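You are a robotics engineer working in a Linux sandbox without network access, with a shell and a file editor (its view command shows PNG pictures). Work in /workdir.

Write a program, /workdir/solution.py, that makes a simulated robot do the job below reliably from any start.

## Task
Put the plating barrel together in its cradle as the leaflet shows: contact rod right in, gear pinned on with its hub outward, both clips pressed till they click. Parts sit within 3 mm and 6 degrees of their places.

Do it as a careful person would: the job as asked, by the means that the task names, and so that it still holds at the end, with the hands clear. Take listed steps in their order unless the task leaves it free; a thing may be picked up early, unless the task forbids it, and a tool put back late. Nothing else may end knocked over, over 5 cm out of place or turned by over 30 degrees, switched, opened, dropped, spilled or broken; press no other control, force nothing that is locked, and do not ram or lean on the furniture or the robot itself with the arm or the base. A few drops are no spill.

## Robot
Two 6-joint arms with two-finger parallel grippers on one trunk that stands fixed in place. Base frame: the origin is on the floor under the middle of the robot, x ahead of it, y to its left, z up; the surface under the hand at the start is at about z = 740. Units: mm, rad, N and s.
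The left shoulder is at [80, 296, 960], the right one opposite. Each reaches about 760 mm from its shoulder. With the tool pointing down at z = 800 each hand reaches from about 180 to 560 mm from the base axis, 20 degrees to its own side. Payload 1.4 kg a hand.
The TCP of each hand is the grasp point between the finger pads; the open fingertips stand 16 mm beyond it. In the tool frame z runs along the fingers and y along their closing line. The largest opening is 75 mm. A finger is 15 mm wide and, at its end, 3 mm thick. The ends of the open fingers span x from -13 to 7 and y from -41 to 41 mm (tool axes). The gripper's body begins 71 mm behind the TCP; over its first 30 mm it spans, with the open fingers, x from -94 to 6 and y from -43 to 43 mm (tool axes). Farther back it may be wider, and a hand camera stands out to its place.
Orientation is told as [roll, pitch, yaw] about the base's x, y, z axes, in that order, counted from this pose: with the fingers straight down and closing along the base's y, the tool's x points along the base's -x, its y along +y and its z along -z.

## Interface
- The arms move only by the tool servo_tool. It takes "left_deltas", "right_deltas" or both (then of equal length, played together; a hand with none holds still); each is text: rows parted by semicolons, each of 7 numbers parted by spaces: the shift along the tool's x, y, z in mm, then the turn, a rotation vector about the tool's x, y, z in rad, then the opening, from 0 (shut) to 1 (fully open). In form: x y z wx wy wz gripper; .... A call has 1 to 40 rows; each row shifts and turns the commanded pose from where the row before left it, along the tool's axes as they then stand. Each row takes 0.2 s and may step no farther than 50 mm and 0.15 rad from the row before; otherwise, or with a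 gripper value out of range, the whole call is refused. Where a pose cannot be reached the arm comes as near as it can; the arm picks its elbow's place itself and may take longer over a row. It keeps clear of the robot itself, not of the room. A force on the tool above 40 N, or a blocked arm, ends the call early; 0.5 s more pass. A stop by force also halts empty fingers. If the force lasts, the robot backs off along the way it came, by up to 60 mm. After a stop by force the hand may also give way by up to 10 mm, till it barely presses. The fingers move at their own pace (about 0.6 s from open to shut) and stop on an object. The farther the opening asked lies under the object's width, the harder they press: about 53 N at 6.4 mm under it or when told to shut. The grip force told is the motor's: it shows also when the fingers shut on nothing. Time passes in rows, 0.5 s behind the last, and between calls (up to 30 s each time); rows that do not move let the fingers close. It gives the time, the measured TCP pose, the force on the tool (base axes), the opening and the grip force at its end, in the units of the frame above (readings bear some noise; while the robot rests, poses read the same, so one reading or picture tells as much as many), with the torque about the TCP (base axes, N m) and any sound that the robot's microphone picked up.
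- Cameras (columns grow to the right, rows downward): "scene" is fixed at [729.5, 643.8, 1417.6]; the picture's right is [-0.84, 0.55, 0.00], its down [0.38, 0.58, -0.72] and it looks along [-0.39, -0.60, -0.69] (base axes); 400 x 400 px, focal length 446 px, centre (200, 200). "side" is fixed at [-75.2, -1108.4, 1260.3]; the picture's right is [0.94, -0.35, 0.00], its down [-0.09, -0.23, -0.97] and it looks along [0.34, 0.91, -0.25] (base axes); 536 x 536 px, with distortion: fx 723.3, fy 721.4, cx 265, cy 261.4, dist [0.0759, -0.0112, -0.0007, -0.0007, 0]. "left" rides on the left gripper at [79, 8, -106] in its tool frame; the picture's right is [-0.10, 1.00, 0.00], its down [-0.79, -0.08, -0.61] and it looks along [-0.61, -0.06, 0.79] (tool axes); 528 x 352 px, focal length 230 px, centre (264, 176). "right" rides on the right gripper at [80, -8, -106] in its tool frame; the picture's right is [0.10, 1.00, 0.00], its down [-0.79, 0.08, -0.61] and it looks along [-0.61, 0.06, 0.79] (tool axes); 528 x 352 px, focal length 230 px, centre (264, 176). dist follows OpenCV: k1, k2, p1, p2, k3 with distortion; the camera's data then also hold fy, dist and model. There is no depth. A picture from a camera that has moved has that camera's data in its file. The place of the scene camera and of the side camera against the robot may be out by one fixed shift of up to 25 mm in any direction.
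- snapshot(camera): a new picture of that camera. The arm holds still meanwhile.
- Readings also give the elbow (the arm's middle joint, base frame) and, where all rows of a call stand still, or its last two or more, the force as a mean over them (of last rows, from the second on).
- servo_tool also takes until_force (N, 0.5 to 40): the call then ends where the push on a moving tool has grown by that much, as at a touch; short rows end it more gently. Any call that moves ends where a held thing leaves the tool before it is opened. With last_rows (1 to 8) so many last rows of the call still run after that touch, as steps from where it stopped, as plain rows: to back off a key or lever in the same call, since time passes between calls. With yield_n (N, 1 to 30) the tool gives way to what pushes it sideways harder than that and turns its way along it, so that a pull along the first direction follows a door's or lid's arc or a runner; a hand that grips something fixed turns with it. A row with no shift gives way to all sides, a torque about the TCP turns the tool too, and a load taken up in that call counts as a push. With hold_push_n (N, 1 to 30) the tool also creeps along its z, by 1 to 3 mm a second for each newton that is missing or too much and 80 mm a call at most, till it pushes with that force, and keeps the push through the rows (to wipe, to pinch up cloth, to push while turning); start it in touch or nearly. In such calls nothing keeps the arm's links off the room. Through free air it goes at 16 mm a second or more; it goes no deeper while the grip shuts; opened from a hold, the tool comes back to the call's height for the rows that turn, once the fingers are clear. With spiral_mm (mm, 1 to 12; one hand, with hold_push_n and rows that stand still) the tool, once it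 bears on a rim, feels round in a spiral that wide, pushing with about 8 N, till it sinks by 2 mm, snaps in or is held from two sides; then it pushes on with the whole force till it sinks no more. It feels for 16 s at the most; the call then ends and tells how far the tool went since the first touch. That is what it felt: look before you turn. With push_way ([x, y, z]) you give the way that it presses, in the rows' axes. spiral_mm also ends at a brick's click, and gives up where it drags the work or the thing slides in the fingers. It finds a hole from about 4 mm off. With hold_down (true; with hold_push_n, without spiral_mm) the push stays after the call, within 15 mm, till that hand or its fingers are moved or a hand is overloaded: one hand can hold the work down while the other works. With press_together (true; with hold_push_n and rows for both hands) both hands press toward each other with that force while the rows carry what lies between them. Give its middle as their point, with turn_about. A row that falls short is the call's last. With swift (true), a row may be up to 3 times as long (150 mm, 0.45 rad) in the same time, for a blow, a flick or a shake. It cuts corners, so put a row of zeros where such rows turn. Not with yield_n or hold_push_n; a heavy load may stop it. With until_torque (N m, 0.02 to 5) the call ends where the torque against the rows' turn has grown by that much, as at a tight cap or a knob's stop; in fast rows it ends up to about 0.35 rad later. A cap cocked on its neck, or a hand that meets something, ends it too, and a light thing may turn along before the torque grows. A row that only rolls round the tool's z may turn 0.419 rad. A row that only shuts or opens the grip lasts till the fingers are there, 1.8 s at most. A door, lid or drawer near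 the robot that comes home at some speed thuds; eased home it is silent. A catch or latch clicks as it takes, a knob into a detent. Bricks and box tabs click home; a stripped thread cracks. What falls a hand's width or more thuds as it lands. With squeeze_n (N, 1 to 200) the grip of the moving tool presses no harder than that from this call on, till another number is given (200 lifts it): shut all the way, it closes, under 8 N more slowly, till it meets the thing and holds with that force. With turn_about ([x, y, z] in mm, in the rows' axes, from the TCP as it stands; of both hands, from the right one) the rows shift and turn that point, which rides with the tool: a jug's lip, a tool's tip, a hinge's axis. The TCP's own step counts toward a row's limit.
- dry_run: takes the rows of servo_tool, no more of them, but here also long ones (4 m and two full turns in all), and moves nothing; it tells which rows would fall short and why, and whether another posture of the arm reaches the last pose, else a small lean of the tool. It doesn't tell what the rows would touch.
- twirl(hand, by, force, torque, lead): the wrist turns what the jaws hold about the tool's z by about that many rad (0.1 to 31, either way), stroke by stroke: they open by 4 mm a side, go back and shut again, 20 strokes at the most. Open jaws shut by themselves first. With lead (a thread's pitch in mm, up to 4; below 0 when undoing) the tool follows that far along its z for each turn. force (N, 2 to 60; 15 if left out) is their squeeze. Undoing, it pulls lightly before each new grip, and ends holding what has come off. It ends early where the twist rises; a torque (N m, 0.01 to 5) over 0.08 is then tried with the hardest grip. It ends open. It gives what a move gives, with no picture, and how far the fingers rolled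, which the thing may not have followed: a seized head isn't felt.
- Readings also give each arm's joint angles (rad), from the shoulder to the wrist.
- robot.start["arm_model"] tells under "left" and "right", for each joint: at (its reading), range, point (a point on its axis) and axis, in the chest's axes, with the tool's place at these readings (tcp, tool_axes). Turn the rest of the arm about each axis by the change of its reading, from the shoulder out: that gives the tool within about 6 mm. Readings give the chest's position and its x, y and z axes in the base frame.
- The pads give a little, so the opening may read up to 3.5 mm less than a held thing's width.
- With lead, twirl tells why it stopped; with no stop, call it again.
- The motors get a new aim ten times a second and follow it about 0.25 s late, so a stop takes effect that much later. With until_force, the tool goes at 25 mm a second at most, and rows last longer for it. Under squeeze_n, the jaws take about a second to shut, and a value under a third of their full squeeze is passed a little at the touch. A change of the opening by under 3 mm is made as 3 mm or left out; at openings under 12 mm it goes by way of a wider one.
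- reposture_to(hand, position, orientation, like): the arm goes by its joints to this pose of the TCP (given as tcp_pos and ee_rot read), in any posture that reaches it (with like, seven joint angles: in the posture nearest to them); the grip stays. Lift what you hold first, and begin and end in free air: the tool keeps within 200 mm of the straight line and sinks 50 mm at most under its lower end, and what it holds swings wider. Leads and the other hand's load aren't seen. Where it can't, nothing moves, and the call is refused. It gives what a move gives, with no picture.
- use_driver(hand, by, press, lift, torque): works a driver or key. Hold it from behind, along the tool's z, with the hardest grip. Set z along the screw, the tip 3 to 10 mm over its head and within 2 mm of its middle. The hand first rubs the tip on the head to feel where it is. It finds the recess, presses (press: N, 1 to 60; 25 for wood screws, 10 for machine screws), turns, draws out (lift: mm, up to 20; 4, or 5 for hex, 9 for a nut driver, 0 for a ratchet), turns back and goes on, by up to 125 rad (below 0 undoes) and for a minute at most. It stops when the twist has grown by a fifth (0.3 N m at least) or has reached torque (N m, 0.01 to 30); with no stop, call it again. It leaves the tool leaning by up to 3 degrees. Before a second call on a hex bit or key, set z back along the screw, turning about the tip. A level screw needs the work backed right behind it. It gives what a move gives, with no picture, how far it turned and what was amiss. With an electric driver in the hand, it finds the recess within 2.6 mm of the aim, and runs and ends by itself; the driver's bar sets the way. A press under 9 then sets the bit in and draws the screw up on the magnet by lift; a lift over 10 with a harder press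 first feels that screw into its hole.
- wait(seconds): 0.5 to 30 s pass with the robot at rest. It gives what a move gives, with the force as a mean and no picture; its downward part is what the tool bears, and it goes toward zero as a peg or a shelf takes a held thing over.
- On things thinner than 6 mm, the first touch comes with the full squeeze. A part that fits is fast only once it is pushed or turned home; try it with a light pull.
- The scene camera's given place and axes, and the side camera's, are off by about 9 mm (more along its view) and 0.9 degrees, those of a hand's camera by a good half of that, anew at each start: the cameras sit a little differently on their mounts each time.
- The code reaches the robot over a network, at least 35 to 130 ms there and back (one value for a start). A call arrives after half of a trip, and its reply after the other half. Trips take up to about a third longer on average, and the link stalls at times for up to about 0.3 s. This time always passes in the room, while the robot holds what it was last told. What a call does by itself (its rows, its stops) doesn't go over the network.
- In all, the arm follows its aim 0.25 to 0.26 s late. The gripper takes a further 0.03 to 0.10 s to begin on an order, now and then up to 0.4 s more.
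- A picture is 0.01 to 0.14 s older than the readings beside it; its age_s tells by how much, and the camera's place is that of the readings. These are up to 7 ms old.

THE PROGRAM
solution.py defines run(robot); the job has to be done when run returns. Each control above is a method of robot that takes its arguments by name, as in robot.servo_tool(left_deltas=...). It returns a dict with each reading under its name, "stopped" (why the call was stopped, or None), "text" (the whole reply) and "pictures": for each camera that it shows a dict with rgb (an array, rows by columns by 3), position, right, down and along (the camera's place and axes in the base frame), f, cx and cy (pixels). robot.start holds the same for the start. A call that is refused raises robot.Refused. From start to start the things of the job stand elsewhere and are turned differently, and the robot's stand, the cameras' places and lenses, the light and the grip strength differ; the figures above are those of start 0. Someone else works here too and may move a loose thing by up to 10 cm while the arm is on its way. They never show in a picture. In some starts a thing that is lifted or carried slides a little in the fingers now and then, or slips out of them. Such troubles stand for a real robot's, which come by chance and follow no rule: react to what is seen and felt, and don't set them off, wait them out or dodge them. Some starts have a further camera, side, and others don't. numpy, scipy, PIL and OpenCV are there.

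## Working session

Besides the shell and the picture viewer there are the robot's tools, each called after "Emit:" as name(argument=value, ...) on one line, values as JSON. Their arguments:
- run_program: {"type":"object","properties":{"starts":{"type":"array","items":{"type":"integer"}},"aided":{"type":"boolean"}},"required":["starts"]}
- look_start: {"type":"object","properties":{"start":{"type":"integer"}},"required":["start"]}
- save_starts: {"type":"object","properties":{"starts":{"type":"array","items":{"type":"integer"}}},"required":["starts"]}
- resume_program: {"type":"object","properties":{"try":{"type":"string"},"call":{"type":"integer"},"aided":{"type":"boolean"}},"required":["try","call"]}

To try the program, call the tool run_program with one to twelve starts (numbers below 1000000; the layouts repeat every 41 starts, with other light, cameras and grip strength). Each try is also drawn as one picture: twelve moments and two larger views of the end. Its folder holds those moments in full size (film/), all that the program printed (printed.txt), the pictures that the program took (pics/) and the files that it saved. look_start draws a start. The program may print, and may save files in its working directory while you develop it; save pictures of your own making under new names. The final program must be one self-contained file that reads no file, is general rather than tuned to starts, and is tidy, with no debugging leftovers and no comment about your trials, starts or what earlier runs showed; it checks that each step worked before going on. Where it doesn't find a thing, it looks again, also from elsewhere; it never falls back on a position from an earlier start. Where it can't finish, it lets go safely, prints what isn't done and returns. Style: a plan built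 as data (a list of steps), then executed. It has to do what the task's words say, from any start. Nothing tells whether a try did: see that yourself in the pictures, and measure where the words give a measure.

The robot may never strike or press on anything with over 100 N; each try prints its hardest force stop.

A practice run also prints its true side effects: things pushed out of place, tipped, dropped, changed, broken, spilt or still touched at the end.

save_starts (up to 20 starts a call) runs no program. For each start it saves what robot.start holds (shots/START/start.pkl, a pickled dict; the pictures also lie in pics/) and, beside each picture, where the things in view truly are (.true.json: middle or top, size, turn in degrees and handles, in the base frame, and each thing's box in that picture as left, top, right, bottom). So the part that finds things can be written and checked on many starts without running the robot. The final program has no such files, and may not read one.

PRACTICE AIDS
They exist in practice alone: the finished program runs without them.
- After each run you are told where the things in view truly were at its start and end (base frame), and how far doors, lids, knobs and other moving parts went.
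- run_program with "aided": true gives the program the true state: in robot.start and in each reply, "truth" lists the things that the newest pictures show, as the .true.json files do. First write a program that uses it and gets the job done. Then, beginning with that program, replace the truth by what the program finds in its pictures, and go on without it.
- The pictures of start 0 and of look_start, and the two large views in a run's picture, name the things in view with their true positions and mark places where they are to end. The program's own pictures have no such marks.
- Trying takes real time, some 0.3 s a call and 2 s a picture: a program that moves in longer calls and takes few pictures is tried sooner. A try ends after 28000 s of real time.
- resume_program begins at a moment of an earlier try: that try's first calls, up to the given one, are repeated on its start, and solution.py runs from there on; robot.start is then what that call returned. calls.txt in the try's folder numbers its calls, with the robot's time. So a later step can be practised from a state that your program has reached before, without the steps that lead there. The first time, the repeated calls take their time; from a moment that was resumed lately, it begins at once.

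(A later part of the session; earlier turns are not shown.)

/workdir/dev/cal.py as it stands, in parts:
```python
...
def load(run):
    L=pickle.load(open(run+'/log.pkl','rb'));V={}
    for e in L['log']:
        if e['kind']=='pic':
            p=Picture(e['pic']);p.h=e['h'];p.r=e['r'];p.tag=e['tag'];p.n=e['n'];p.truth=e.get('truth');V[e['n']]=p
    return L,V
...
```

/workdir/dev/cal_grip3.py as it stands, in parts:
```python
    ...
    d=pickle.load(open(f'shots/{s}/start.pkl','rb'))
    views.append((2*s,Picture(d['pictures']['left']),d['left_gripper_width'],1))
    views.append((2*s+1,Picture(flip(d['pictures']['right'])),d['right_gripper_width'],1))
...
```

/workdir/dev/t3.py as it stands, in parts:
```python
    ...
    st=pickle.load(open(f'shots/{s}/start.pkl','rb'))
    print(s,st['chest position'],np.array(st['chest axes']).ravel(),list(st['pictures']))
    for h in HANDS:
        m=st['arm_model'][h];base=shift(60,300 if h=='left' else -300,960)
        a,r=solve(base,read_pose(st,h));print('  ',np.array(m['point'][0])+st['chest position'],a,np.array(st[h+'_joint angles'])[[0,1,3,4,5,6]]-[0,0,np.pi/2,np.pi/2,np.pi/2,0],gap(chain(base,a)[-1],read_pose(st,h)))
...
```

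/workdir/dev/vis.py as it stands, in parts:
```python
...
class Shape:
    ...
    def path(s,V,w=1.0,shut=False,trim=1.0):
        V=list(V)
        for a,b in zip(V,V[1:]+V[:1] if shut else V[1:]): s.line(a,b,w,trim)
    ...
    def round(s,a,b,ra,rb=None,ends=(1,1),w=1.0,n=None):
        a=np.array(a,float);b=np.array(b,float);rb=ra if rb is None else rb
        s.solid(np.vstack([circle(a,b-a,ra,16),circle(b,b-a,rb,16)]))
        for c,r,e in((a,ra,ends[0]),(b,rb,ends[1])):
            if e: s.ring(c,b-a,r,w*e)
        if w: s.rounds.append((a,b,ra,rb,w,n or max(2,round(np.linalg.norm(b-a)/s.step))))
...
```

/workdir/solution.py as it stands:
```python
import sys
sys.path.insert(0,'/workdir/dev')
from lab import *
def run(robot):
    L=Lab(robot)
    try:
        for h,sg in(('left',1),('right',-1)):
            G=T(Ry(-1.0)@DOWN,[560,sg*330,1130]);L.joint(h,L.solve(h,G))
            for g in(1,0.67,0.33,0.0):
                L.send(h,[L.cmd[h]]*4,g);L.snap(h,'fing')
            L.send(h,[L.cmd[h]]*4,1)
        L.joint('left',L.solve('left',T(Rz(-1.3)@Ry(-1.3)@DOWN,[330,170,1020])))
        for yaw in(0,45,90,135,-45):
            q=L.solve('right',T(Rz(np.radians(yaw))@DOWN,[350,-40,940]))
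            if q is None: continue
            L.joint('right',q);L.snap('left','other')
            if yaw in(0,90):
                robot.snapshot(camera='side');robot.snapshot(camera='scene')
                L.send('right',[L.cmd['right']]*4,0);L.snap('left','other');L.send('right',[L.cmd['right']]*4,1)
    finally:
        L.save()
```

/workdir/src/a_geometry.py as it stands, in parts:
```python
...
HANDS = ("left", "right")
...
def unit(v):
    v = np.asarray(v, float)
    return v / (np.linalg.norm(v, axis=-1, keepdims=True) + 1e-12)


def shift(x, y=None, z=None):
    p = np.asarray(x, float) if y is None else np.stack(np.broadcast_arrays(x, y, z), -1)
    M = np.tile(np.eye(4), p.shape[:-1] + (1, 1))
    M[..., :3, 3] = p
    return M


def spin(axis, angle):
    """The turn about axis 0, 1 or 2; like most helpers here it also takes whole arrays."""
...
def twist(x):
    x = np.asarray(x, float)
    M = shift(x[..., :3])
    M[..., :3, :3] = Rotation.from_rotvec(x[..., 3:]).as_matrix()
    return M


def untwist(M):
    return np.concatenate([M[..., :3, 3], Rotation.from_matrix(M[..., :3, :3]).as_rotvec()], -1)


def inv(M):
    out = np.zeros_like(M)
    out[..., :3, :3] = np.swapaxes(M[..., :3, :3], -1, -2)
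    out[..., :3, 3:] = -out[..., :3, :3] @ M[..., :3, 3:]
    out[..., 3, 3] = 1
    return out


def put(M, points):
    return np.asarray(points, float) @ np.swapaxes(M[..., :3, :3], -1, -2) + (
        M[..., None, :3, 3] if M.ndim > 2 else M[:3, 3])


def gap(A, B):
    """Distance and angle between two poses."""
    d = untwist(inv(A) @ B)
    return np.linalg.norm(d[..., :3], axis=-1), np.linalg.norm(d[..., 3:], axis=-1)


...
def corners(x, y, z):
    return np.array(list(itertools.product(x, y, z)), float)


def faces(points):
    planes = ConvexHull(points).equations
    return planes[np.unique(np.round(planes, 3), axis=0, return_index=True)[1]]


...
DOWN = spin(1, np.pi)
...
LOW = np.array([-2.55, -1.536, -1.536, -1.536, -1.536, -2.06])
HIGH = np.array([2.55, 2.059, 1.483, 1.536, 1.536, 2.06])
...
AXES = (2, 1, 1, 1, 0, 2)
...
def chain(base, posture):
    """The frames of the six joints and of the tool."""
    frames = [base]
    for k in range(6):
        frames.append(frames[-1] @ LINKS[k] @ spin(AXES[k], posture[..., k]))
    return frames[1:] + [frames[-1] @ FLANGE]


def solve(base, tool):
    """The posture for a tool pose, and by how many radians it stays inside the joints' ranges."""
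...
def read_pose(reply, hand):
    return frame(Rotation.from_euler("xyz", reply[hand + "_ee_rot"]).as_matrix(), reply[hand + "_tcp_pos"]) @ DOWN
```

```bash
cd /workdir; cat > src/c_arms.py <<'EOF'
# ---------------------------------------------------------------- the arms' bodies and their errors

def finger_points():
    """Points on one finger (y counts outward from its pad), each with the room it is given."""
    rows = []
    for z, back, thick, room in ((18, -8, 2.4, 0), (12, -13, 3.3, 0), (5, -19, 4.4, 0.5), (-3, -27, 5.5, 1),
                                 (-12, -35, 6.7, 1.5), (-22, -43, 11, 2.5), (-32, -53, 15.5, 3.5),
                                 (-44, -66, 21, 5), (-56, -84, 25, 6)):
        xs = np.linspace(6, back, 2 + int((6 - back) / (10 + 2 * room)))
        rows += [(x, y, z, room) for x in xs for y in (room, thick)]
    return np.array(rows)


FINGER = finger_points()
PALM = np.array([(x, y, -82, 27) for x in (-76, -44, -12) for y in (-28, 0, 28)]
                + [(x, y, z, 7) for x in (-94, 6) for y in (-43, 0, 43) for z in (-68, -100)]
                + [(-44, 0, z, 42) for z in (-115, -140, -170)]
                + [(79, 0, -108, 28), (52, 0, -116, 18), (22, 0, -122, 18)], float)
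LIMBS = {1: [(0, 0, z, 55) for z in (110, 160, 210, 264)],
         2: [(x, 0, 60, 48) for x in (0, 50, 100, 150, 200, 245)],
         3: [(0, 0, -30, 48), (50, 0, -74, 44)]}


def gravity_torques(base, posture):
    """About how hard the arm's own weight turns each joint, in N m."""
    frames = chain(base, posture)
    weights = ((1, (0, 0, 150), 12), (2, (130, 0, 50), 10), (3, (20, 0, -60), 7), (5, (0, 0, -60), 8))
    torques = np.zeros(np.shape(posture))
    for link, middle, weight in weights:
        at = frames[link][..., :3, :3] @ np.array(middle, float) + frames[link][..., :3, 3]
        for k in range(1, link + 1):
            moment = np.cross(at - frames[k][..., :3, 3], [0, 0, -weight])
            torques[..., k] += (moment * frames[k][..., :3, AXES[k]]).sum(-1) / 1000
    return torques


class Arm:
    """One arm: what it reads, what it was told, and where that truly puts its tool."""

    def __init__(self, hand, start):
        self.hand = hand
        self.side = 1 if hand == "left" else -1
        axis = np.add(start["chest position"], start["arm_model"][hand]["point"][0])
        self.base = shift(axis[0], axis[1], start["chest position"][2])
        self.errors = np.zeros(18)
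        self.opening = 75.0
        self.held = None
        self.read(start)
        self.told = self.posture

    def read(self, reply):
        self.posture = solve(self.base, read_pose(reply, self.hand))[0]
        self.width = reply[self.hand + "_gripper_width"]

    def frames(self, posture, errors=None):
        """The true frames; the errors are those of the stand, of the joints' zeros and the joints' sag."""
        e = self.errors if errors is None else errors
        return chain(self.base @ twist(e[:6]), posture + e[6:12] + e[12:] * gravity_torques(self.base, posture))

    def tool(self, posture=None):
        return self.frames(self.posture if posture is None else posture)[-1]

    def reach(self, tool):
        """The readings at which the tool truly has this pose, and their room to the joints' ends."""
        e = self.errors
        true, room = solve(self.base @ twist(e[:6]), tool)
        posture = true - e[6:12]
        posture = posture - e[12:] * gravity_torques(self.base, posture)
        return posture, np.minimum(room, np.minimum(posture - LOW, HIGH - posture).min(-1))

    def balls(self, posture, width, load=None):
        """Balls that fill the arm, the hand and its load: middles and radii."""
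        frames = self.frames(posture)
        fingers = [FINGER * [1, s, 1, 1] + [0, s * width / 2, 0, 0] for s in (1, -1)]
        groups = [(frames[k], np.array(rows, float)) for k, rows in LIMBS.items()]
        groups.append((frames[-1], np.vstack([PALM, *fingers] + ([] if load is None else [load]))))
        return (np.concatenate([put(M, rows[:, :3]) for M, rows in groups], -2),
                np.concatenate([rows[:, 3] for _, rows in groups]))


def clearance(middles, radii, solids, others=None):
    """The least distance of each set of balls from convex solids and from other balls."""
    least = np.full(middles.shape[:-2], 200.0)
    middles = middles.astype(np.float32)
    for planes in solids:
        distance = middles @ planes[0, :3].astype(np.float32) + planes[0, 3]
        for plane in planes[1:].astype(np.float32):
            np.maximum(distance, middles @ plane[:3] + plane[3], out=distance)
        least = np.minimum(least, (distance - radii).min(-1))
    if others is not None:
        for middle, radius in zip(*others):
            least = np.minimum(least, (np.linalg.norm(middles - middle, axis=-1) - radii).min(-1) - radius)
    return least
EOF
cat > dev/x1.py <<'EOF'
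import pickle,time,json
exec(open('/workdir/src/a_geometry.py').read());exec(open('/workdir/src/c_arms.py').read())
np.set_printoptions(suppress=True,precision=2,linewidth=200)
def fill(path,base):
    out=[]
    for a,b in zip(path,path[1:]):
        n=1
        while True:
            Q=a+np.outer(np.arange(n+1)/n,b-a);P=chain(base,Q)[-1];d,t=gap(P[:-1],P[1:])
            if d.max()<40 and t.max()<0.135:break
            n+=1
        out+=list(Q[1:])
    return np.array(out)
class Lab:
    def __init__(s,robot):
        s.robot=robot;s.A={h:Arm(h,robot.start) for h in HANDS};s.log=[];s.n=0;s.r=robot.start;s.rng=np.random.default_rng(1);s.margin=35
    def send(s,A,Q,tag='',**kw):
        for i in range(0,len(Q),40):
            P=chain(A.base,np.vstack([A.told,Q[i:i+40]]))[-1];D=untwist(inv(P[:-1])@P[1:])
            rows=';'.join(' '.join('%.5f'%x for x in[*d,A.opening/75]) for d in D)
            r=s.robot.servo_tool(**{A.hand+'_deltas':rows},**kw);s.n+=1;s.r=r;A.read(r);A.told=Q[i:i+40][-1]
            s.log.append(dict(kind='move',h=A.hand,n=s.n,tag=tag,told=A.told,Q=Q[i:i+40],posture=A.posture,r={k:v for k,v in r.items() if k!='pictures'}))
            if r['stopped']: A.told=A.posture;print('STOP',r['text']);break
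        return r
    def snap(s,A,tag=''):
        r=s.robot.snapshot(camera=A.hand);s.n+=1
        s.log.append(dict(kind='pic',h=A.hand,n=s.n,tag=tag,pic=r['pictures'][A.hand],truth=r.get('truth'),told=A.told,posture=A.posture,r={k:v for k,v in s.r.items() if k!='pictures'}))
    def clear(s,A,Q):
        O=s.A['left' if A.hand=='right' else 'right'];m,r=O.balls(O.posture,75);k=r>20
        return clearance(*A.balls(Q,75),s.solids,(m[k],r[k]))
    def travel(s,A,q,tag=''):
        for k in range(300):
            via=[] if k==0 else [np.clip(p+s.rng.normal(size=6)*0.1*min(k/20,3)-[0,min(.5,k*.03),0,0,0,0],LOW+.1,HIGH-.1) for p in(A.told,q)]
            Q=fill([A.told]+via+[q],A.base)
            if s.clear(A,Q).min()>min(s.margin,s.clear(A,A.told))-8: return s.send(A,Q,tag)
        print('no path');return None
    def save(s): pickle.dump(dict(log=s.log,start=s.robot.start),open('log.pkl','wb'))
def obstacles(D):
    b=lambda x,y,z:faces(corners(x,y,z)+[D[0],D[1],0])
    return [np.array([[0,0,1,-775.]]),b((-50,50),(-125,100),(700,862)),b((-145,-95),(115,145),(700,830)),
      faces(np.array([(x,y,z) for x,z in((135,740),(328,1005),(420,1005),(420,740)) for y in(-300,300)])+[D[0],D[1],0]),faces(corners((-70,175),(-440,440),(790,850))),faces(corners((-110,10),(-60,60),(790,1700)))]
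def run(robot):
    t0=time.time();L=Lab(robot)
    th=[t for t in robot.start['truth'] if t['name']=='barrel drum'][0];D=np.array([th['centre'][0],th['centre'][1]+13,808.]);L.solids=obstacles(D)
    try:
        for h in HANDS:
            A=L.A[h];home=A.told
            A.opening=75
            L.travel(A,A.reach(shift(520,A.side*330,1150)@spin(1,-1.1)@DOWN)[0]);L.snap(A,'fing')
            n=4000;g=L.rng
            R=spin(2,g.uniform(-2.2,2.2,n))@spin(0,g.normal(0,.4,n))@spin(1,g.uniform(-.9,.6,n))@DOWN
            eye=np.array([79,8*A.side,-106.]);ang=g.uniform(.1,.4,n);look=unit(np.c_[-np.sin(ang),g.normal(0,.2,n),np.cos(ang)])
            G=shift(D)@R@shift(-(eye+look*g.uniform(200,300,n)[:,None]));Q,room=A.reach(G);Q=Q[room>.1];Q=Q[L.clear(A,Q)>L.margin]
            pick=[0]
            for _ in range(19): pick.append(np.min([np.linalg.norm((Q-Q[j])*[3,2,2,1,1,.7],axis=1) for j in pick],0).argmax())
            todo=list(Q[pick]);print(h,len(Q))
            while todo:
                q=todo.pop(int(np.argmin([np.abs(x-A.told).max() for x in todo])))
                if L.travel(A,q) is not None: L.snap(A,'drum')
            if h=='left':
                q=Q[np.argmax(np.minimum(np.minimum(Q-LOW,HIGH-Q).min(1),.4)-np.abs(Q[:,4])*.2)];L.travel(A,q)
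                for sg in(1,-1,1,-1):
                    L.send(A,np.array([q+sg*.06,q+sg*.03,q]),'back');L.snap(A,'back')
                o=0
                for d in[1]*8+[-1]*14+[1]*12:
                    o+=d*.005;L.send(A,np.array([q+o]),'stair')
                for _ in range(4): L.send(A,np.array([A.told]*3),'rest')
                for sg,rows in((1,2),(-1,2),(1,10),(-1,10)):
                    L.send(A,A.told+sg*np.outer(np.arange(1,rows+1)/rows,[.06]*6),'ramp')
                    for _ in range(3): L.send(A,np.array([A.told]),'rest')
                    L.snap(A,'back')
            L.travel(A,home);print(h,time.time()-t0,L.r['t'])
        A=L.A['right']
        for kw in(dict(until_force=0.5),dict(yield_n=5),dict(hold_push_n=8),dict(hold_push_n=8,spiral_mm=3)):
            r=robot.servo_tool(right_deltas='0 0 %d 0 0 0 1;'%(0 if 'spiral_mm' in kw else -5)*2+'0 0 0 0 0 0 1',**kw);print(kw,{k:v for k,v in r.items() if k not in('pictures','text','truth') and 'left' not in k},r['text'][-700:])
            r=robot.servo_tool(right_deltas='0 0 0 0 0 0 1');print(r['right_tcp_pos'],r['right_ee_rot'])
    finally: L.save()
EOF
cp dev/x1.py solution.py
```

```text
(no output)
```

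Emit:
run_program(starts=[0,22], aided=true)

```text
start 0: the program crashed; ended at 50 s after 44 calls; force stops 0; side effects: none; picture: runs/007_start0/film.png
truly, at the start (base frame, mm): baffle plate middle [375.0, 230.0, 785.0], turned -90.0 degrees; contact rod middle [595.0, 273.0, 755.0], turned 90.0 degrees; drive gear middle [391.0, -18.0, 749.0], turned 91.0 degrees; lock pin middle [559.0, -38.0, 746.0], turned 153.0 degrees; barrel door middle [496.0, 299.0, 753.0], turned -110.0 degrees; door clip middle [394.0, -82.0, 755.0], turned -83.0 degrees; door clip middle [463.0, -127.0, 755.0], turned 180.0 degrees; barrel drum middle [495.0, 87.0, 814.0], turned -90.0 degrees
truly, at the end (base frame, mm): baffle plate middle [375.0, 230.0, 785.0], turned -90.0 degrees; contact rod middle [595.0, 273.0, 755.0], turned 90.0 degrees; drive gear middle [391.0, -18.0, 749.0], turned 91.0 degrees; lock pin middle [559.0, -38.0, 746.0], turned 153.0 degrees; barrel door middle [496.0, 299.0, 753.0], turned -110.0 degrees; door clip middle [394.0, -82.0, 755.0], turned -83.0 degrees; door clip middle [463.0, -127.0, 755.0], turned 180.0 degrees; barrel drum middle [495.0, 87.0, 814.0], turned -90.0 degrees; barrel leaflet middle [752.0, 160.0, 873.0], turned -92.0 degrees
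left 712
Traceback (most recent call last):
  File "solution.py", line 63, in run
    L.send(A,np.array([q+sg*.06,q+sg*.03,q]),'back');L.snap(A,'back')
    ~~~~~~^^^^^^^^^^^^^^^^^^^^^^^^^^^^^^^^^^^^^^^^^^
  File "solution.py", line 21, in send
    r=s.robot.servo_tool(**{A.hand+'_deltas':rows},**kw);s.n+=1;s.r=r;A.read(r);A.told=Q[i:i+40][-1]
Refused: row 1 steps farther than a row can; nothing moved

start 22: the program crashed; ended at 52 s after 44 calls; force stops 0; side effects: none; picture: runs/007_start22/film.png
truly, at the start (base frame, mm): baffle plate middle [325.0, 280.0, 785.0], turned -90.0 degrees; contact rod middle [545.0, 323.0, 755.0], turned 90.0 degrees; drive gear middle [347.0, -99.0, 749.0], turned 67.0 degrees; lock pin middle [547.0, 64.0, 746.0], turned -126.0 degrees; barrel door middle [330.0, 153.0, 753.0], turned -111.0 degrees; door clip middle [408.0, -17.0, 755.0], turned 48.0 degrees; door clip middle [481.0, -40.0, 755.0], turned -86.0 degrees; barrel drum middle [445.0, 137.0, 814.0], turned -90.0 degrees; barrel leaflet middle [706.0, 125.0, 873.0], turned -91.0 degrees
truly, at the end (base frame, mm): baffle plate middle [325.0, 280.0, 785.0], turned -90.0 degrees; contact rod middle [545.0, 323.0, 755.0], turned 90.0 degrees; drive gear middle [347.0, -99.0, 749.0], turned 67.0 degrees; lock pin middle [547.0, 64.0, 746.0], turned -126.0 degrees; barrel door middle [330.0, 153.0, 753.0], turned -111.0 degrees; door clip middle [408.0, -17.0, 755.0], turned 48.0 degrees; door clip middle [481.0, -40.0, 755.0], turned -86.0 degrees; barrel drum middle [445.0, 138.0, 814.0], turned -89.0 degrees; barrel leaflet middle [706.0, 125.0, 873.0], turned -91.0 degrees
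left 1001
Traceback (most recent call last):
  File "solution.py", line 63, in run
    L.send(A,np.array([q+sg*.06,q+sg*.03,q]),'back');L.snap(A,'back')
    ~~~~~~^^^^^^^^^^^^^^^^^^^^^^^^^^^^^^^^^^^^^^^^^^
  File "solution.py", line 21, in send
    r=s.robot.servo_tool(**{A.hand+'_deltas':rows},**kw);s.n+=1;s.r=r;A.read(r);A.told=Q[i:i+40][-1]
Refused: row 1 steps farther than a row can; nothing moved
```

```bash
cd /workdir; ls runs; cat runs/*_start0/printed.txt | cut -c1-1500
```

```text
003_start10
004_start3
005_start3
006_start3
007_start0
007_start22
left 712
Traceback (most recent call last):
  File "solution.py", line 63, in run
    L.send(A,np.array([q+sg*.06,q+sg*.03,q]),'back');L.snap(A,'back')
    ~~~~~~^^^^^^^^^^^^^^^^^^^^^^^^^^^^^^^^^^^^^^^^^^
  File "solution.py", line 21, in send
    r=s.robot.servo_tool(**{A.hand+'_deltas':rows},**kw);s.n+=1;s.r=r;A.read(r);A.told=Q[i:i+40][-1]
Refused: row 1 steps farther than a row can; nothing moved
```

```bash
cd /workdir; ls -la --time-style=full-iso runs/007_start0 runs/007_start22 | cut -c24-; ls -l --time-style=full-iso runs/007_start0/pics runs/007_start22/pics| grep png | cut -c24- | sed -n '1,6p;24,32p;50,60p'; head -c 1200 runs/007_start0/calls.txt
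python - <<'EOF'
s=open('dev/x1.py').read()
s=s.replace("for _ in range(19): pick","for _ in range(19 if h=='right' else 0): pick").replace("L.send(A,np.array([q+sg*.06,q+sg*.03,q]),'back')","L.send(A,fill([q,q+sg*.06,q],A.base),'back')").replace("((1,2),(-1,2),(1,10),(-1,10))","((1,3),(-1,3),(1,12),(-1,12))")
open('dev/x1.py','w').write(s)
EOF
cp dev/x1.py solution.py
```

```text
t     4096 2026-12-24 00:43:05.952710734 +0000 .
t     4096 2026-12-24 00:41:26.624715195 +0000 ..
t      846 1970-01-01 00:00:00.000000000 +0000 calls.txt
t     4096 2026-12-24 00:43:05.940710735 +0000 film
t  1252414 1970-01-01 00:00:00.000000000 +0000 film.png
t 14294253 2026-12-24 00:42:55.152711219 +0000 log.pkl
t     4096 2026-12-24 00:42:49.228894413 +0000 pics
t      814 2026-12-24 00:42:55.156711219 +0000 printed.txt
t     4966 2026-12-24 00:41:26.630408775 +0000 solution.py



t     4096 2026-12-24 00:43:07.452710667 +0000 .
t     4096 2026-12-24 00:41:26.624715195 +0000 ..
t      844 1970-01-01 00:00:00.000000000 +0000 calls.txt
t     4096 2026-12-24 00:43:07.440710667 +0000 film
t  1090670 1970-01-01 00:00:00.000000000 +0000 film.png
t 14296029 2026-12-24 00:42:56.956711138 +0000 log.pkl
t     4096 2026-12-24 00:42:51.968172960 +0000 pics
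t      815 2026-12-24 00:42:56.960711138 +0000 printed.txt
t     4966 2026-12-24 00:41:26.531905157 +0000 solution.py
t 305457 1970-01-01 00:00:00.000000000 +0000 000_left.png
t 245040 1970-01-01 00:00:00.000000000 +0000 000_right.png
t 263463 1970-01-01 00:00:00.000000000 +0000 000_scene.png
t 369715 1970-01-01 00:00:00.000000000 +0000 000_side.png
t 293125 1970-01-01 00:00:00.000000000 +0000 002_left.png
t 318424 1970-01-01 00:00:00.000000000 +0000 005_left.png
t 319619 1970-01-01 00:00:00.000000000 +0000 047_left.png
t 321278 1970-01-01 00:00:00.000000000 +0000 049_left.png
t 251021 1970-01-01 00:00:00.000000000 +0000 000_left.png
t 215712 1970-01-01 00:00:00.000000000 +0000 000_right.png
t 274274 1970-01-01 00:00:00.000000000 +0000 000_scene.png
t 399415 1970-01-01 00:00:00.000000000 +0000 000_side.png
t 223641 1970-01-01 00:00:00.000000000 +0000 002_left.png
t 253412 1970-01-01 00:00:00.000000000 +0000 005_left.png
t 246598 1970-01-01 00:00:00.000000000 +0000 007_left.png
t 259721 1970-01-01 00:00:00.000000000 +0000 050_left.png
1 2.6 s servo_tool
2 2.6 s snapshot
3 5.7 s servo_tool
4 5.7 s snapshot
5 8.3 s servo_tool
6 8.3 s snapshot
7 10.7 s servo_tool
8 10.8 s snapshot
9 12.7 s servo_tool
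10 12.8 s snapshot
11 14.3 s servo_tool
12 14.4 s snapshot
13 15.7 s servo_tool
14 15.8 s snapshot
15 17.8 s servo_tool
16 17.8 s snapshot
17 19.4 s servo_tool
18 19.4 s snapshot
19 20.7 s servo_tool
20 20.8 s snapshot
21 22.9 s servo_tool
22 23.0 s snapshot
23 24.5 s servo_tool
24 24.6 s snapshot
25 29.8 s servo_tool
26 29.9 s snapshot
27 31.2 s servo_tool
28 31.3 s snapshot
29 33.6 s servo_tool
30 33.7 s snapshot
31 35.7 s servo_tool
32 35.7 s snapshot
33 37.3 s servo_tool
34 37.3 s snapshot
35 39.0 s servo_tool
36 39.0 s snapshot
37 40.4 s servo_tool
38 40.4 s snapshot
39 42.4 s servo_tool
40 42.4 s snapshot
41 44.6 s servo_tool
42 44.6 s snapshot
43 50.2 s servo_tool
```

Emit:
run_program(starts=[0,22], aided=true)

```text
start 0: the program ran to its end; ended at 125 s after 123 calls; force stops 0; side effects: none; picture: runs/008_start0/film.png
truly, at the start (base frame, mm): baffle plate middle [375.0, 230.0, 785.0], turned -90.0 degrees; contact rod middle [595.0, 273.0, 755.0], turned 90.0 degrees; drive gear middle [391.0, -18.0, 749.0], turned 91.0 degrees; lock pin middle [559.0, -38.0, 746.0], turned 153.0 degrees; barrel door middle [496.0, 299.0, 753.0], turned -110.0 degrees; door clip middle [394.0, -82.0, 755.0], turned -83.0 degrees; door clip middle [463.0, -127.0, 755.0], turned 180.0 degrees; barrel drum middle [495.0, 87.0, 814.0], turned -90.0 degrees
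truly, at the end (base frame, mm): baffle plate middle [375.0, 230.0, 785.0], turned -90.0 degrees; contact rod middle [595.0, 273.0, 755.0], turned 90.0 degrees; drive gear middle [391.0, -18.0, 749.0], turned 91.0 degrees; lock pin middle [559.0, -38.0, 746.0], turned 153.0 degrees; barrel door middle [496.0, 299.0, 753.0], turned -110.0 degrees; door clip middle [394.0, -82.0, 755.0], turned -83.0 degrees; door clip middle [463.0, -127.0, 755.0], turned 180.0 degrees; barrel drum middle [495.0, 87.0, 814.0], turned -90.0 degrees
0.11, 0.0, 1.508, 1.525, 1.571, -0.377], 'right_elbow': [105.1, -319.0, 1222.1], 'right hand out of reach, approached as far as the arm can': 'row 2 (row 2: joint 4 at its end (1 is at the shoulder); short by 0.0 mm and 0.0 rad)', "right joints allow a turn about the tool's z of": [0.0, -1.571], 'chest position': [-0.0, -0.1, 960.1], 'chest axes': [[1.0, 0.0, 0.0], [0.0, 1.0, 0.0], [0.0, 0.0, 1.0]]} t_joint angles: [0.096, 0.021, 0.0, 1.702, 1.279, 1.557, -0.3]
left_elbow: [86.1, 298.0, 1223.9]
right_tcp_pos: [289.1, -413.6, 1030.3]
right_ee_rot: [0.0, 0.002, -0.019]
right_force: [-2.9, 1.1, -2.6]
right_torque: [0.0, -0.07, -0.01]
right_gripper_width: 75.0
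right_gripper_force: 0.1
right_joint angles: [-0.396, 0.11, 0.0, 1.508, 1.525, 1.571, -0.377]
right_elbow: [105.1, -319.0, 1222.1]
right hand out of reach, approached as far as the arm can: row 2 (row 2: joint 4 at its end (1 is at the shoulder); short by 0.0 mm and 0.0 rad)
right joints allow a turn about the tool's z of: [0.0, -1.571]
chest position: [-0.0, -0.1, 960.1]
chest axes: [[1.0, 0.0, 0.0], [0.0, 1.0, 0.0], [0.0, 0.0, 1.0]]
[289.0, -413.6, 1030.4] [0.002, 0.004, -0.019]
{'hold_push_n': 8, 'spiral_mm': 3} {'stopped': None, 't': 124.5, 'right_tcp_pos': [287.3, -412.9, 952.4], 'right_ee_rot': [0.004, 0.011, -0.018], 'right_force': [-1.1, -0.5, 1.9], 'right_mean force': [0.82, -0.32, 1.11], 'right_torque': [0.04, 0.01, -0.03], 'right_gripper_width': 75.0, 'right_gripper_force': 0.0, 'right_joint angles': [-0.396, 0.101, 0.0, 1.831, 1.222, 1.571, -0.379], 'right_elbow': [103.0, -317.9, 1223.0], "right joints allow a turn about the tool's z of": [2.618, -1.745], 'chest position': [-0.0, -0.1, 960.1], 'chest axes': [[1.0, 0.0, 0.0], [0.0, 1.0, 0.0], [0.0, 0.0, 1.0]]} 0.02, -0.1, 0.07]
left_torque: [0.03, 0.03, -0.01]
left_gripper_width: 75.0
left_gripper_force: 0.0
left_joint angles: [0.096, 0.021, 0.0, 1.702, 1.279, 1.557, -0.3]
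left_elbow: [86.1, 298.0, 1223.9]
right_tcp_pos: [287.3, -412.9, 952.4]
right_ee_rot: [0.004, 0.011, -0.018]
right_force: [-1.1, -0.5, 1.9]
right_mean force: [0.82, -0.32, 1.11]
right_torque: [0.04, 0.01, -0.03]
right_gripper_width: 75.0
right_gripper_force: 0.0
right_joint angles: [-0.396, 0.101, 0.0, 1.831, 1.222, 1.571, -0.379]
right_elbow: [103.0, -317.9, 1223.0]
right joints allow a turn about the tool's z of: [2.618, -1.745]
chest position: [-0.0, -0.1, 960.1]
chest axes: [[1.0, 0.0, 0.0], [0.0, 1.0, 0.0], [0.0, 0.0, 1.0]]
[287.3, -412.9, 952.4] [0.004, 0.011, -0.018]

start 22: the program ran to its end; ended at 131 s after 123 calls; force stops 0; side effects: none; picture: runs/008_start22/film.png
truly, at the start (base frame, mm): baffle plate middle [325.0, 280.0, 785.0], turned -90.0 degrees; contact rod middle [545.0, 323.0, 755.0], turned 90.0 degrees; drive gear middle [347.0, -99.0, 749.0], turned 67.0 degrees; lock pin middle [547.0, 64.0, 746.0], turned -126.0 degrees; barrel door middle [330.0, 153.0, 753.0], turned -111.0 degrees; door clip middle [408.0, -17.0, 755.0], turned 48.0 degrees; door clip middle [481.0, -40.0, 755.0], turned -86.0 degrees; barrel drum middle [445.0, 137.0, 814.0], turned -90.0 degrees; barrel leaflet middle [706.0, 125.0, 873.0], turned -91.0 degrees
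truly, at the end (base frame, mm): baffle plate middle [325.0, 280.0, 785.0], turned -90.0 degrees; contact rod middle [545.0, 323.0, 755.0], turned 90.0 degrees; drive gear middle [347.0, -99.0, 749.0], turned 67.0 degrees; lock pin middle [547.0, 64.0, 746.0], turned -126.0 degrees; barrel door middle [330.0, 153.0, 753.0], turned -111.0 degrees; door clip middle [408.0, -17.0, 755.0], turned 48.0 degrees; door clip middle [481.0, -40.0, 755.0], turned -86.0 degrees; barrel drum middle [445.0, 137.0, 814.0], turned -90.0 degrees; barrel leaflet middle [706.0, 125.0, 873.0], turned -91.0 degrees
0], 'right_force': [3.3, 0.6, 0.2], 'right_torque': [-0.01, -0.01, -0.07], 'right_gripper_width': 75.0, 'right_gripper_force': 0.1, 'right_joint angles': [0.0, 0.464, 0.0, 1.593, 1.075, 1.573, 0.002], 'right_elbow': [198.1, -300.0, 1196.0], "right joints allow a turn about the tool's z of": [2.094, -2.094], 'chest position': [-0.2, 0.1, 960.1], 'chest axes': [[1.0, 0.0, 0.0], [0.0, 1.0, 0.0], [0.0, 0.0, 1.0]]} t_ee_rot: [-0.005, -0.009, 0.002]
left_force: [-0.5, 0.1, 0.7]
left_torque: [0.0, 0.01, 0.0]
left_gripper_width: 75.0
left_gripper_force: 0.0
left_joint angles: [0.047, 0.168, 0.0, 1.477, 1.489, 1.566, 0.049]
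left_elbow: [124.0, 297.0, 1220.2]
right_tcp_pos: [400.9, -300.0, 893.7]
right_ee_rot: [-0.002, -0.009, 0.0]
right_force: [3.3, 0.6, 0.2]
right_torque: [-0.01, -0.01, -0.07]
right_gripper_width: 75.0
right_gripper_force: 0.1
right_joint angles: [0.0, 0.464, 0.0, 1.593, 1.075, 1.573, 0.002]
right_elbow: [198.1, -300.0, 1196.0]
right joints allow a turn about the tool's z of: [2.094, -2.094]
chest position: [-0.2, 0.1, 960.1]
chest axes: [[1.0, 0.0, 0.0], [0.0, 1.0, 0.0], [0.0, 0.0, 1.0]]
[400.7, -299.9, 893.5] [-0.002, -0.009, 0.0]
{'hold_push_n': 8, 'spiral_mm': 3} {'stopped': None, 't': 129.7, 'right_tcp_pos': [400.9, -299.7, 815.3], 'right_ee_rot': [0.0, -0.007, 0.002], 'right_force': [-0.2, -0.1, 1.4], 'right_mean force': [-0.26, 0.02, 1.49], 'right_torque': [-0.02, 0.06, 0.01], 'right_gripper_width': 75.0, 'right_gripper_force': 0.1, 'right_joint angles': [0.002, 0.578, 0.0, 1.752, 0.805, 1.571, 0.0], 'right_elbow': [224.0, -299.8, 1181.1], "right joints allow a turn about the tool's z of": [2.094, -2.094], 'chest position': [-0.2, 0.1, 960.1], 'chest axes': [[1.0, 0.0, 0.0], [0.0, 1.0, 0.0], [0.0, 0.0, 1.0]]} : [0.13, -0.04, -0.07]
left_torque: [-0.02, -0.01, 0.0]
left_gripper_width: 75.0
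left_gripper_force: 0.1
left_joint angles: [0.047, 0.168, 0.0, 1.477, 1.489, 1.566, 0.049]
left_elbow: [124.0, 297.0, 1220.2]
right_tcp_pos: [400.9, -299.7, 815.3]
right_ee_rot: [0.0, -0.007, 0.002]
right_force: [-0.2, -0.1, 1.4]
right_mean force: [-0.26, 0.02, 1.49]
right_torque: [-0.02, 0.06, 0.01]
right_gripper_width: 75.0
right_gripper_force: 0.1
right_joint angles: [0.002, 0.578, 0.0, 1.752, 0.805, 1.571, 0.0]
right_elbow: [224.0, -299.8, 1181.1]
right joints allow a turn about the tool's z of: [2.094, -2.094]
chest position: [-0.2, 0.1, 960.1]
chest axes: [[1.0, 0.0, 0.0], [0.0, 1.0, 0.0], [0.0, 0.0, 1.0]]
[400.9, -299.7, 815.3] [0.0, -0.007, 0.002]
```

```bash
cd /workdir; ls runs; cat runs/008_start0/printed.txt | cut -c1-900
```

```text
003_start10
004_start3
005_start3
006_start3
007_start0
007_start22
008_start0
008_start22
left 712
left 96.34506034851074 64.3
right 232
right 168.1373589038849 106.8
{'until_force': 0.5} {'stopped': "stopped in row 2 (right hand): the force on the tool changed by as much as was asked; the commanded pose now lies on the row's line, as far along as the tool got", 't': 107.6, 'right_tcp_pos': [289.1, -413.8, 1018.3], 'right_ee_rot': [0.004, 0.005, -0.023], 'right_force': [1.8, -0.5, 1.3], 'right_torque': [0.03, -0.02, -0.01], 'right_gripper_width': 75.0, 'right_gripper_force': 0.0, 'right_joint angles': [-0.398, 0.106, 0.0, 1.56, 1.48, 1.569, -0.375], 'right_elbow': [104.1, -319.0, 1222.1], "right joints allow a turn about the tool's z of": [2.618, -1.745], 'chest position': [-0.0, -0.1, 960.1], 'chest axes': [[1.0, 0.0, 0.0], [0.0, 1.0, 0.0], [0.0, 0.0, 1.0]], 'stopped in row 2 (right hand)': "the force on the tool changed by as much as was asked; the commanded pose now lies on the row's line, as far along as the tool got"} 96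, 0.021, 0.0, 1.702, 1.279
left_elbow: [86.1, 298.0, 1223.9]
right_tcp_pos: [289.1, -413.8, 1018.3]
right_ee_rot: [0.004, 0.005, -0.023]
right_force: [1.8, -0.5, 1.3]
right_torque: [0.03, -0.02, -0.01]
right_gripper_width: 75.0
right_gripper_force: 0.0
right_joint angles: [-0.398, 0.106, 0.0, 1.56, 1.48, 1.569, -0.375]
right_elbow: [104.1, -319.0, 1222.1]
right joints allow a turn about the tool's z of: [2.618, -1.745]
chest position: [-0.0, -0.1, 960.1]
chest axes: [[1.0, 0.0, 0.0], [0.0, 1.0, 0.0], [0.0, 0.0, 1.0]]
stopped in row 2 (right hand): the force on the tool changed by as much as was asked; the commanded pose now lies on the row's line, as far along as the tool got
[289.0, -413.6, 1018.3] [0.003, 0.007, -0.021]
{'yield_n': 5} {'stopped': None, 't': 109.5, 'right_tcp_pos': [289.6, -414.0, 1027.7], 'right_ee_rot': [0.0, 0.002, -0.019], 'right_force': [-2.7, 0.8, -3.4], 'right_torque': [0.04, -0.04, -0.03], 'right_gripper_width': 75.0, 'right_gripper_force': 0.1, 'right_joint angles': [-0.396, 0.11, 0.0, 1.518, 1.515, 1.571, -0.377], 'right_elbow': [105.1, -319.0, 1222.1], "right joints allow a turn about the tool's z of": [2.618, -1.745], 'chest position': [-0.0, -0.1, 960.1], 'chest axes': [[1.0, 0.0, 0.0], [0.0, 1.0, 0.0], [0.0, 0.0, 1.0]]} ot: [0.028, -0.136, -0.4]
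left_force: [-0.6, 0.2, 0.5]
left_torque: [-0.02, -0.01, -0.02]
left_gripper_width: 75.0
left_gripper_force: 0.1
left_joint angles: [0.096, 0.021, 0.0, 1.702, 1.279, 1.557, -0.3]
left_elbow: [86.1, 298.0, 1223.9]
right_tcp_pos: [289.6, -414.0, 1027.7]
right_ee_rot: [0.0, 0.002, -0.019]
right_force: [-2.7, 0.8, -3.4]
right_torque: [0.04, -0.04, -0.03]
right_gripper_width: 75.0
right_gripper_force: 0.1
right_joint angles: [-0.396, 0.11, 0.0, 1.518, 1.515, 1.571, -0.377]
right_elbow: [105.1, -319.0, 1222.1]
right joints allow a turn about the tool's z of: [2.618, -1.745]
chest position: [-0.0, -0.1, 960.1]
chest axes: [[1.0, 0.0, 0.0], [0.0, 1.0, 0.0], [0.0, 0.0, 1.0]]
[289.6, -414.0, 1027.7] [0.0, 0.002, -0.019]
{'hold_push_n': 8} {'stopped': None, 't': 111.2, 'right_tcp_pos': [289.1, -413.6, 1030.3], 'right_ee_rot': [0.0, 0.002, -0.019], 'right_force': [-2.9, 1.1, -2.6], 'right_torque': [0.0, -0.07, -0.01], 'right_gripper_width': 75.0, 'right_gripper_force': 0.1, 'right_joint angles': [-0.396, 0.11, 0.0, 1.508, 1.525, 1.571, -0.377], 'right_elbow': [105.1, -319.0, 1222.1], 'right hand out of reach, approached as far as the arm can': 'row 2 (row 2: joint 4 at its end (1 is at the shoulder); short by 0.0 mm and 0.0 rad)', "right joints allow a turn about the tool's z of": [0.0, -1.571], 'chest position': [-0.0, -0.1, 960.1], 'chest axes': [[1.0, 0.0, 0.0], [0.0, 1.0, 0.0], [0.0, 0.0, 1.0]]} t_joint angles: [0.096, 0.021, 0.0, 1.702, 1.279, 1.557, -0.3]
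left_elbow: [86.1, 298.0, 1223.9]
right_tcp_pos: [289.1, -413.6, 1030.3]
right_ee_rot: [0.0, 0.002, -0.019]
right_force: [-2.9, 1.1, -2.6]
right_torque: [0.0, -0.07, -0.01]
right_gripper_width: 75.0
right_gripper_force: 0.1
right_joint angles: [-0.396, 0.11, 0.0, 1.508, 1.525, 1.571, -0.377]
right_elbow: [105.1, -319.0, 1222.1]
right hand out of reach, approached as far as the arm can: row 2 (row 2: joint 4 at its end (1 is at the shoulder); short by 0.0 mm and 0.0 rad)
right joints allow a turn about the tool's z of: [0.0, -1.571]
chest position: [-0.0, -0.1, 960.1]
chest axes: [[1.0, 0.0, 0.0], [0.0, 1.0, 0.0], [0.0, 0.0, 1.0]]
[289.0, -413.6, 1030.4] [0.002, 0.004, -0.019]
{'hold_push_n': 8, 'spiral_mm': 3} {'stopped': None, 't': 124.5, 'right_tcp_pos': [287.3, -412.9, 952.4], 'right_ee_rot': [0.004, 0.011, -0.018], 'right_force': [-1.1, -0.5, 1.9], 'right_mean force': [0.82, -0.32, 1.11], 'right_torque': [0.04, 0.01, -0.03], 'right_gripper_width': 75.0, 'right_gripper_force': 0.0, 'right_joint angles': [-0.396, 0.101, 0.0, 1.831, 1.222, 1.571, -0.379], 'right_elbow': [103.0, -317.9, 1223.0], "right joints allow a turn about the tool's z of": [2.618, -1.745], 'chest position': [-0.0, -0.1, 960.1], 'chest axes': [[1.0, 0.0, 0.0], [0.0, 1.0, 0.0], [0.0, 0.0, 1.0]]} 0.02, -0.1, 0.07]
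left_torque: [0.03, 0.03, -0.01]
left_gripper_width: 75.0
left_gripper_force: 0.0
left_joint angles: [0.096, 0.021, 0.0, 1.702, 1.279, 1.557, -0.3]
left_elbow: [86.1, 298.0, 1223.9]
right_tcp_pos: [287.3, -412.9, 952.4]
right_ee_rot: [0.004, 0.011, -0.018]
right_force: [-1.1, -0.5, 1.9]
right_mean force: [0.82, -0.32, 1.11]
right_torque: [0.04, 0.01, -0.03]
right_gripper_width: 75.0
right_gripper_force: 0.0
right_joint angles: [-0.396, 0.101, 0.0, 1.831, 1.222, 1.571, -0.379]
right_elbow: [103.0, -317.9, 1223.0]
right joints allow a turn about the tool's z of: [2.618, -1.745]
chest position: [-0.0, -0.1, 960.1]
chest axes: [[1.0, 0.0, 0.0], [0.0, 1.0, 0.0], [0.0, 0.0, 1.0]]
[287.3, -412.9, 952.4] [0.004, 0.011, -0.018]
```

```bash
cd /workdir; cat > dev/t4.py <<'EOF'
import pickle,sys,numpy as np
np.set_printoptions(suppress=True,precision=0,linewidth=200)
L=[pickle.load(open(f'runs/008_start{s}/log.pkl','rb'))['log'] for s in(0,22)]
M=[[e for e in l if e['kind']=='move' and e['tag'] in('back','stair','rest','ramp')] for l in L]
q0=[m[0]['told'] for m in M];print(np.round(q0,2).tolist())
f=lambda v:' '.join('%4.0f'%x for x in v)
for a,b in zip(*M):
    print('%-5s %5.1f %4.0f |'%(a['tag'],a['r']['t'],(a['told']-q0[0])[0]*1000),f((a['posture']-q0[0])*1000),'|',f((b['posture']-q0[1])*1000),'|',f(a['r']['left_force']))
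EOF
python dev/t4.py
```

```text
[[-0.29, 0.93, -0.93, 0.11, -0.0, 1.35], [-0.33, 0.2, 0.23, -0.89, 0.0, 0.99]]
back    9.6    0 |  -68  -83  195 -150  103 -275 |    3    5    7    8   10   13 |   -1    0    1
back   11.2    0 |  -66  -99  221 -173   92 -277 |    3  -10    5  -12  -15  -15 |   -1    1    2
back   12.0    0 |  -46  -72  232 -156  133 -253 |    7    1    1   15    5    7 |    0    0    1
back   13.4    0 |  -43  -82  244 -163  127 -256 |    1   -4   -6   -7  -13  -12 |   -6    2   -1
stair  14.2    5 |  -36  -72  238 -151  139 -247 |    7   -2    6   -5   -9   -7 |   -4    1    0
stair  15.0   10 |  -32  -69  249 -152  152 -239 |   13    4    9   -1   -2   -4 |   -1    1    1
stair  15.7   15 |  -27  -64  256 -149  160 -232 |   16   10   17    4    4    4 |    1   -1    1
stair  16.5   20 |  -22  -52  250 -146  167 -226 |   21   17   18   10    7   11 |   -6    2   -2
stair  17.3   25 |  -22  -51  249 -144  169 -223 |   23   21   22   16   17   19 |   -7    2    0
stair  18.0   30 |  -15  -53  266 -147  178 -220 |   33   22   33   19   18   21 |   -4    2   -0
stair  18.8   35 |  -10  -52  274 -148  185 -213 |   37   28   37   23   24   22 |    0   -1    1
stair  19.6   40 |   -2  -44  277 -148  190 -211 |   43   40   35   35   26   29 |   -5    0   -0
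stair  20.3   35 |   -7  -47  282 -152  191 -209 |   36   38   36   34   31   31 |    4   -1   -0
stair  21.1   30 |  -14  -43  264 -147  189 -210 |   36   34   32   33   27   29 |    0    0   -2
stair  21.8   25 |  -19  -44  255 -146  183 -211 |   30   29   30   30   26   29 |    1   -0   -1
stair  22.6   20 |  -26  -49  250 -147  178 -215 |   24   23   21   31   25   27 |    1    0   -0
stair  23.3   15 |  -31  -67  269 -160  171 -220 |   17   19   20   26   25   24 |    7   -3    1
stair  24.2   10 |  -34  -67  256 -162  158 -229 |   15   13   19   15   11   15 |    0    1   -0
stair  24.9    5 |  -41  -80  267 -169  151 -230 |    7   12    5   15   11   15 |    8   -3    1
stair  25.7    0 |  -47  -99  286 -185  144 -239 |    3    9   -3   14    9    6 |    6   -2    1
stair  26.6   -5 |  -55 -101  276 -189  138 -241 |   -2   -0   -5    4    1    2 |    2   -0   -2
stair  27.4  -10 |  -57 -107  271 -190  125 -251 |  -10   -7   -5   -2    2   -1 |   -1    0   -1
stair  28.1  -15 |  -64 -121  288 -199  117 -255 |  -13  -11  -13   -3  -10   -9 |    4   -1   -1
stair  28.9  -20 |  -69 -130  289 -205  111 -261 |  -20  -17  -14   -8  -11   -8 |    8   -3    0
stair  29.6  -25 |  -74 -143  297 -213  103 -268 |  -24  -24  -17  -18  -14  -16 |    5   -1   -0
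stair  30.4  -30 |  -81 -147  298 -222   91 -273 |  -27  -28  -26  -21  -25  -23 |    1    0   -2
stair  31.1  -25 |  -77 -145  296 -221   89 -274 |  -25  -27  -28  -21  -24  -25 |   -4    1   -2
stair  31.9  -20 |  -72 -135  284 -213   94 -273 |  -21  -25  -14  -19  -22  -23 |   -7    2   -2
stair  32.8  -15 |  -67 -132  289 -210   98 -273 |  -13  -22   -9  -20  -22  -24 |   -2    0    1
stair  33.6  -10 |  -59 -128  295 -209  106 -272 |   -8  -16   -8  -20  -22  -23 |    0   -1    2
stair  34.3   -5 |  -53 -120  297 -209  117 -266 |   -0   -8   -5  -17  -20  -19 |   -6    2   -1
stair  35.1    0 |  -48 -110  291 -200  127 -259 |    4   -6    3  -14  -14  -10 |    0   -1    1
stair  35.9    5 |  -44  -92  274 -184  135 -253 |    7   -2   11  -12   -5   -9 |   -6    2   -1
stair  36.6   10 |  -35  -85  272 -179  140 -251 |   13    8   10   -1   -4   -3 |   -4    2   -1
stair  37.4   15 |  -32  -78  273 -172  152 -242 |   14   12   20    3    8    5 |   -6    2   -0
stair  38.1   20 |  -24  -71  272 -169  156 -239 |   23   20   19    9    9    6 |   -4    0    0
stair  38.9   25 |  -22  -60  266 -159  170 -227 |   28   22   23   17   11   14 |   -6    2   -1
stair  39.7   30 |  -16  -61  277 -160  175 -223 |   28   25   30   20   22   21 |   -6    1    1
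rest   40.9   30 |  -16  -54  266 -150  178 -221 |   28   25   29   22   22   21 |   -7    2   -1
rest   42.0   30 |  -16  -54  266 -150  178 -221 |   28   25   30   21   22   21 |   -6    2   -1
rest   43.2   30 |  -16  -52  264 -149  178 -221 |   29   25   30   21   22   21 |   -5    2   -1
rest   44.3   30 |  -16  -52  264 -150  178 -221 |   29   25   30   21   22   21 |   -5    2   -1
ramp   45.1   90 |   -3  -48  280 -150  190 -212 |   90   80   90   83   77   77 |   -4    1    0
rest   45.8   90 |   -4  -46  279 -149  194 -208 |   91   80   91   86   77   81 |   -6    3   -0
rest   46.6   90 |   -4  -46  279 -149  194 -208 |   91   79   92   85   77   81 |   -5    2   -1
rest   47.3   90 |   -3  -45  278 -148  194 -208 |   91   79   92   85   77   81 |   -5    1    0
ramp   48.7   30 |  -63 -174  370 -250  111 -261 |   32   32   30   47   39   40 |    6   -2    1
rest   49.5   30 |  -62 -177  376 -256  107 -263 |   31   33   27   48   38   38 |    6   -3    0
rest   50.2   30 |  -62 -177  376 -256  107 -263 |   31   33   27   48   38   38 |    7   -3    1
rest   51.0   30 |  -62 -177  376 -256  107 -263 |   31   34   26   48   38   38 |    5   -2    1
ramp   54.2   90 |   -5  -45  279 -154  193 -208 |   89   84   92   79   82   80 |   -6    2   -1
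rest   54.9   90 |   -4  -43  276 -149  193 -208 |   88   84   92   79   83   83 |   -5    1   -1
rest   55.7   90 |   -4  -43  277 -149  194 -208 |   88   84   92   79   83   83 |   -5    1    0
rest   56.4   90 |   -4  -43  277 -149  194 -208 |   88   83   93   79   83   83 |   -4    2   -0
ramp   59.5   30 |  -61 -169  355 -239  107 -263 |   30   33   29   45   40   42 |    6   -2    2
rest   60.2   30 |  -62 -171  359 -242  105 -264 |   30   32   30   43   41   40 |    6   -2    0
rest   61.0   30 |  -62 -171  359 -242  105 -264 |   30   32   30   42   41   40 |    6   -1    1
rest   61.7   30 |  -62 -171  359 -242  105 -264 |   30   32   30   43   41   40 |    5   -2    1
```

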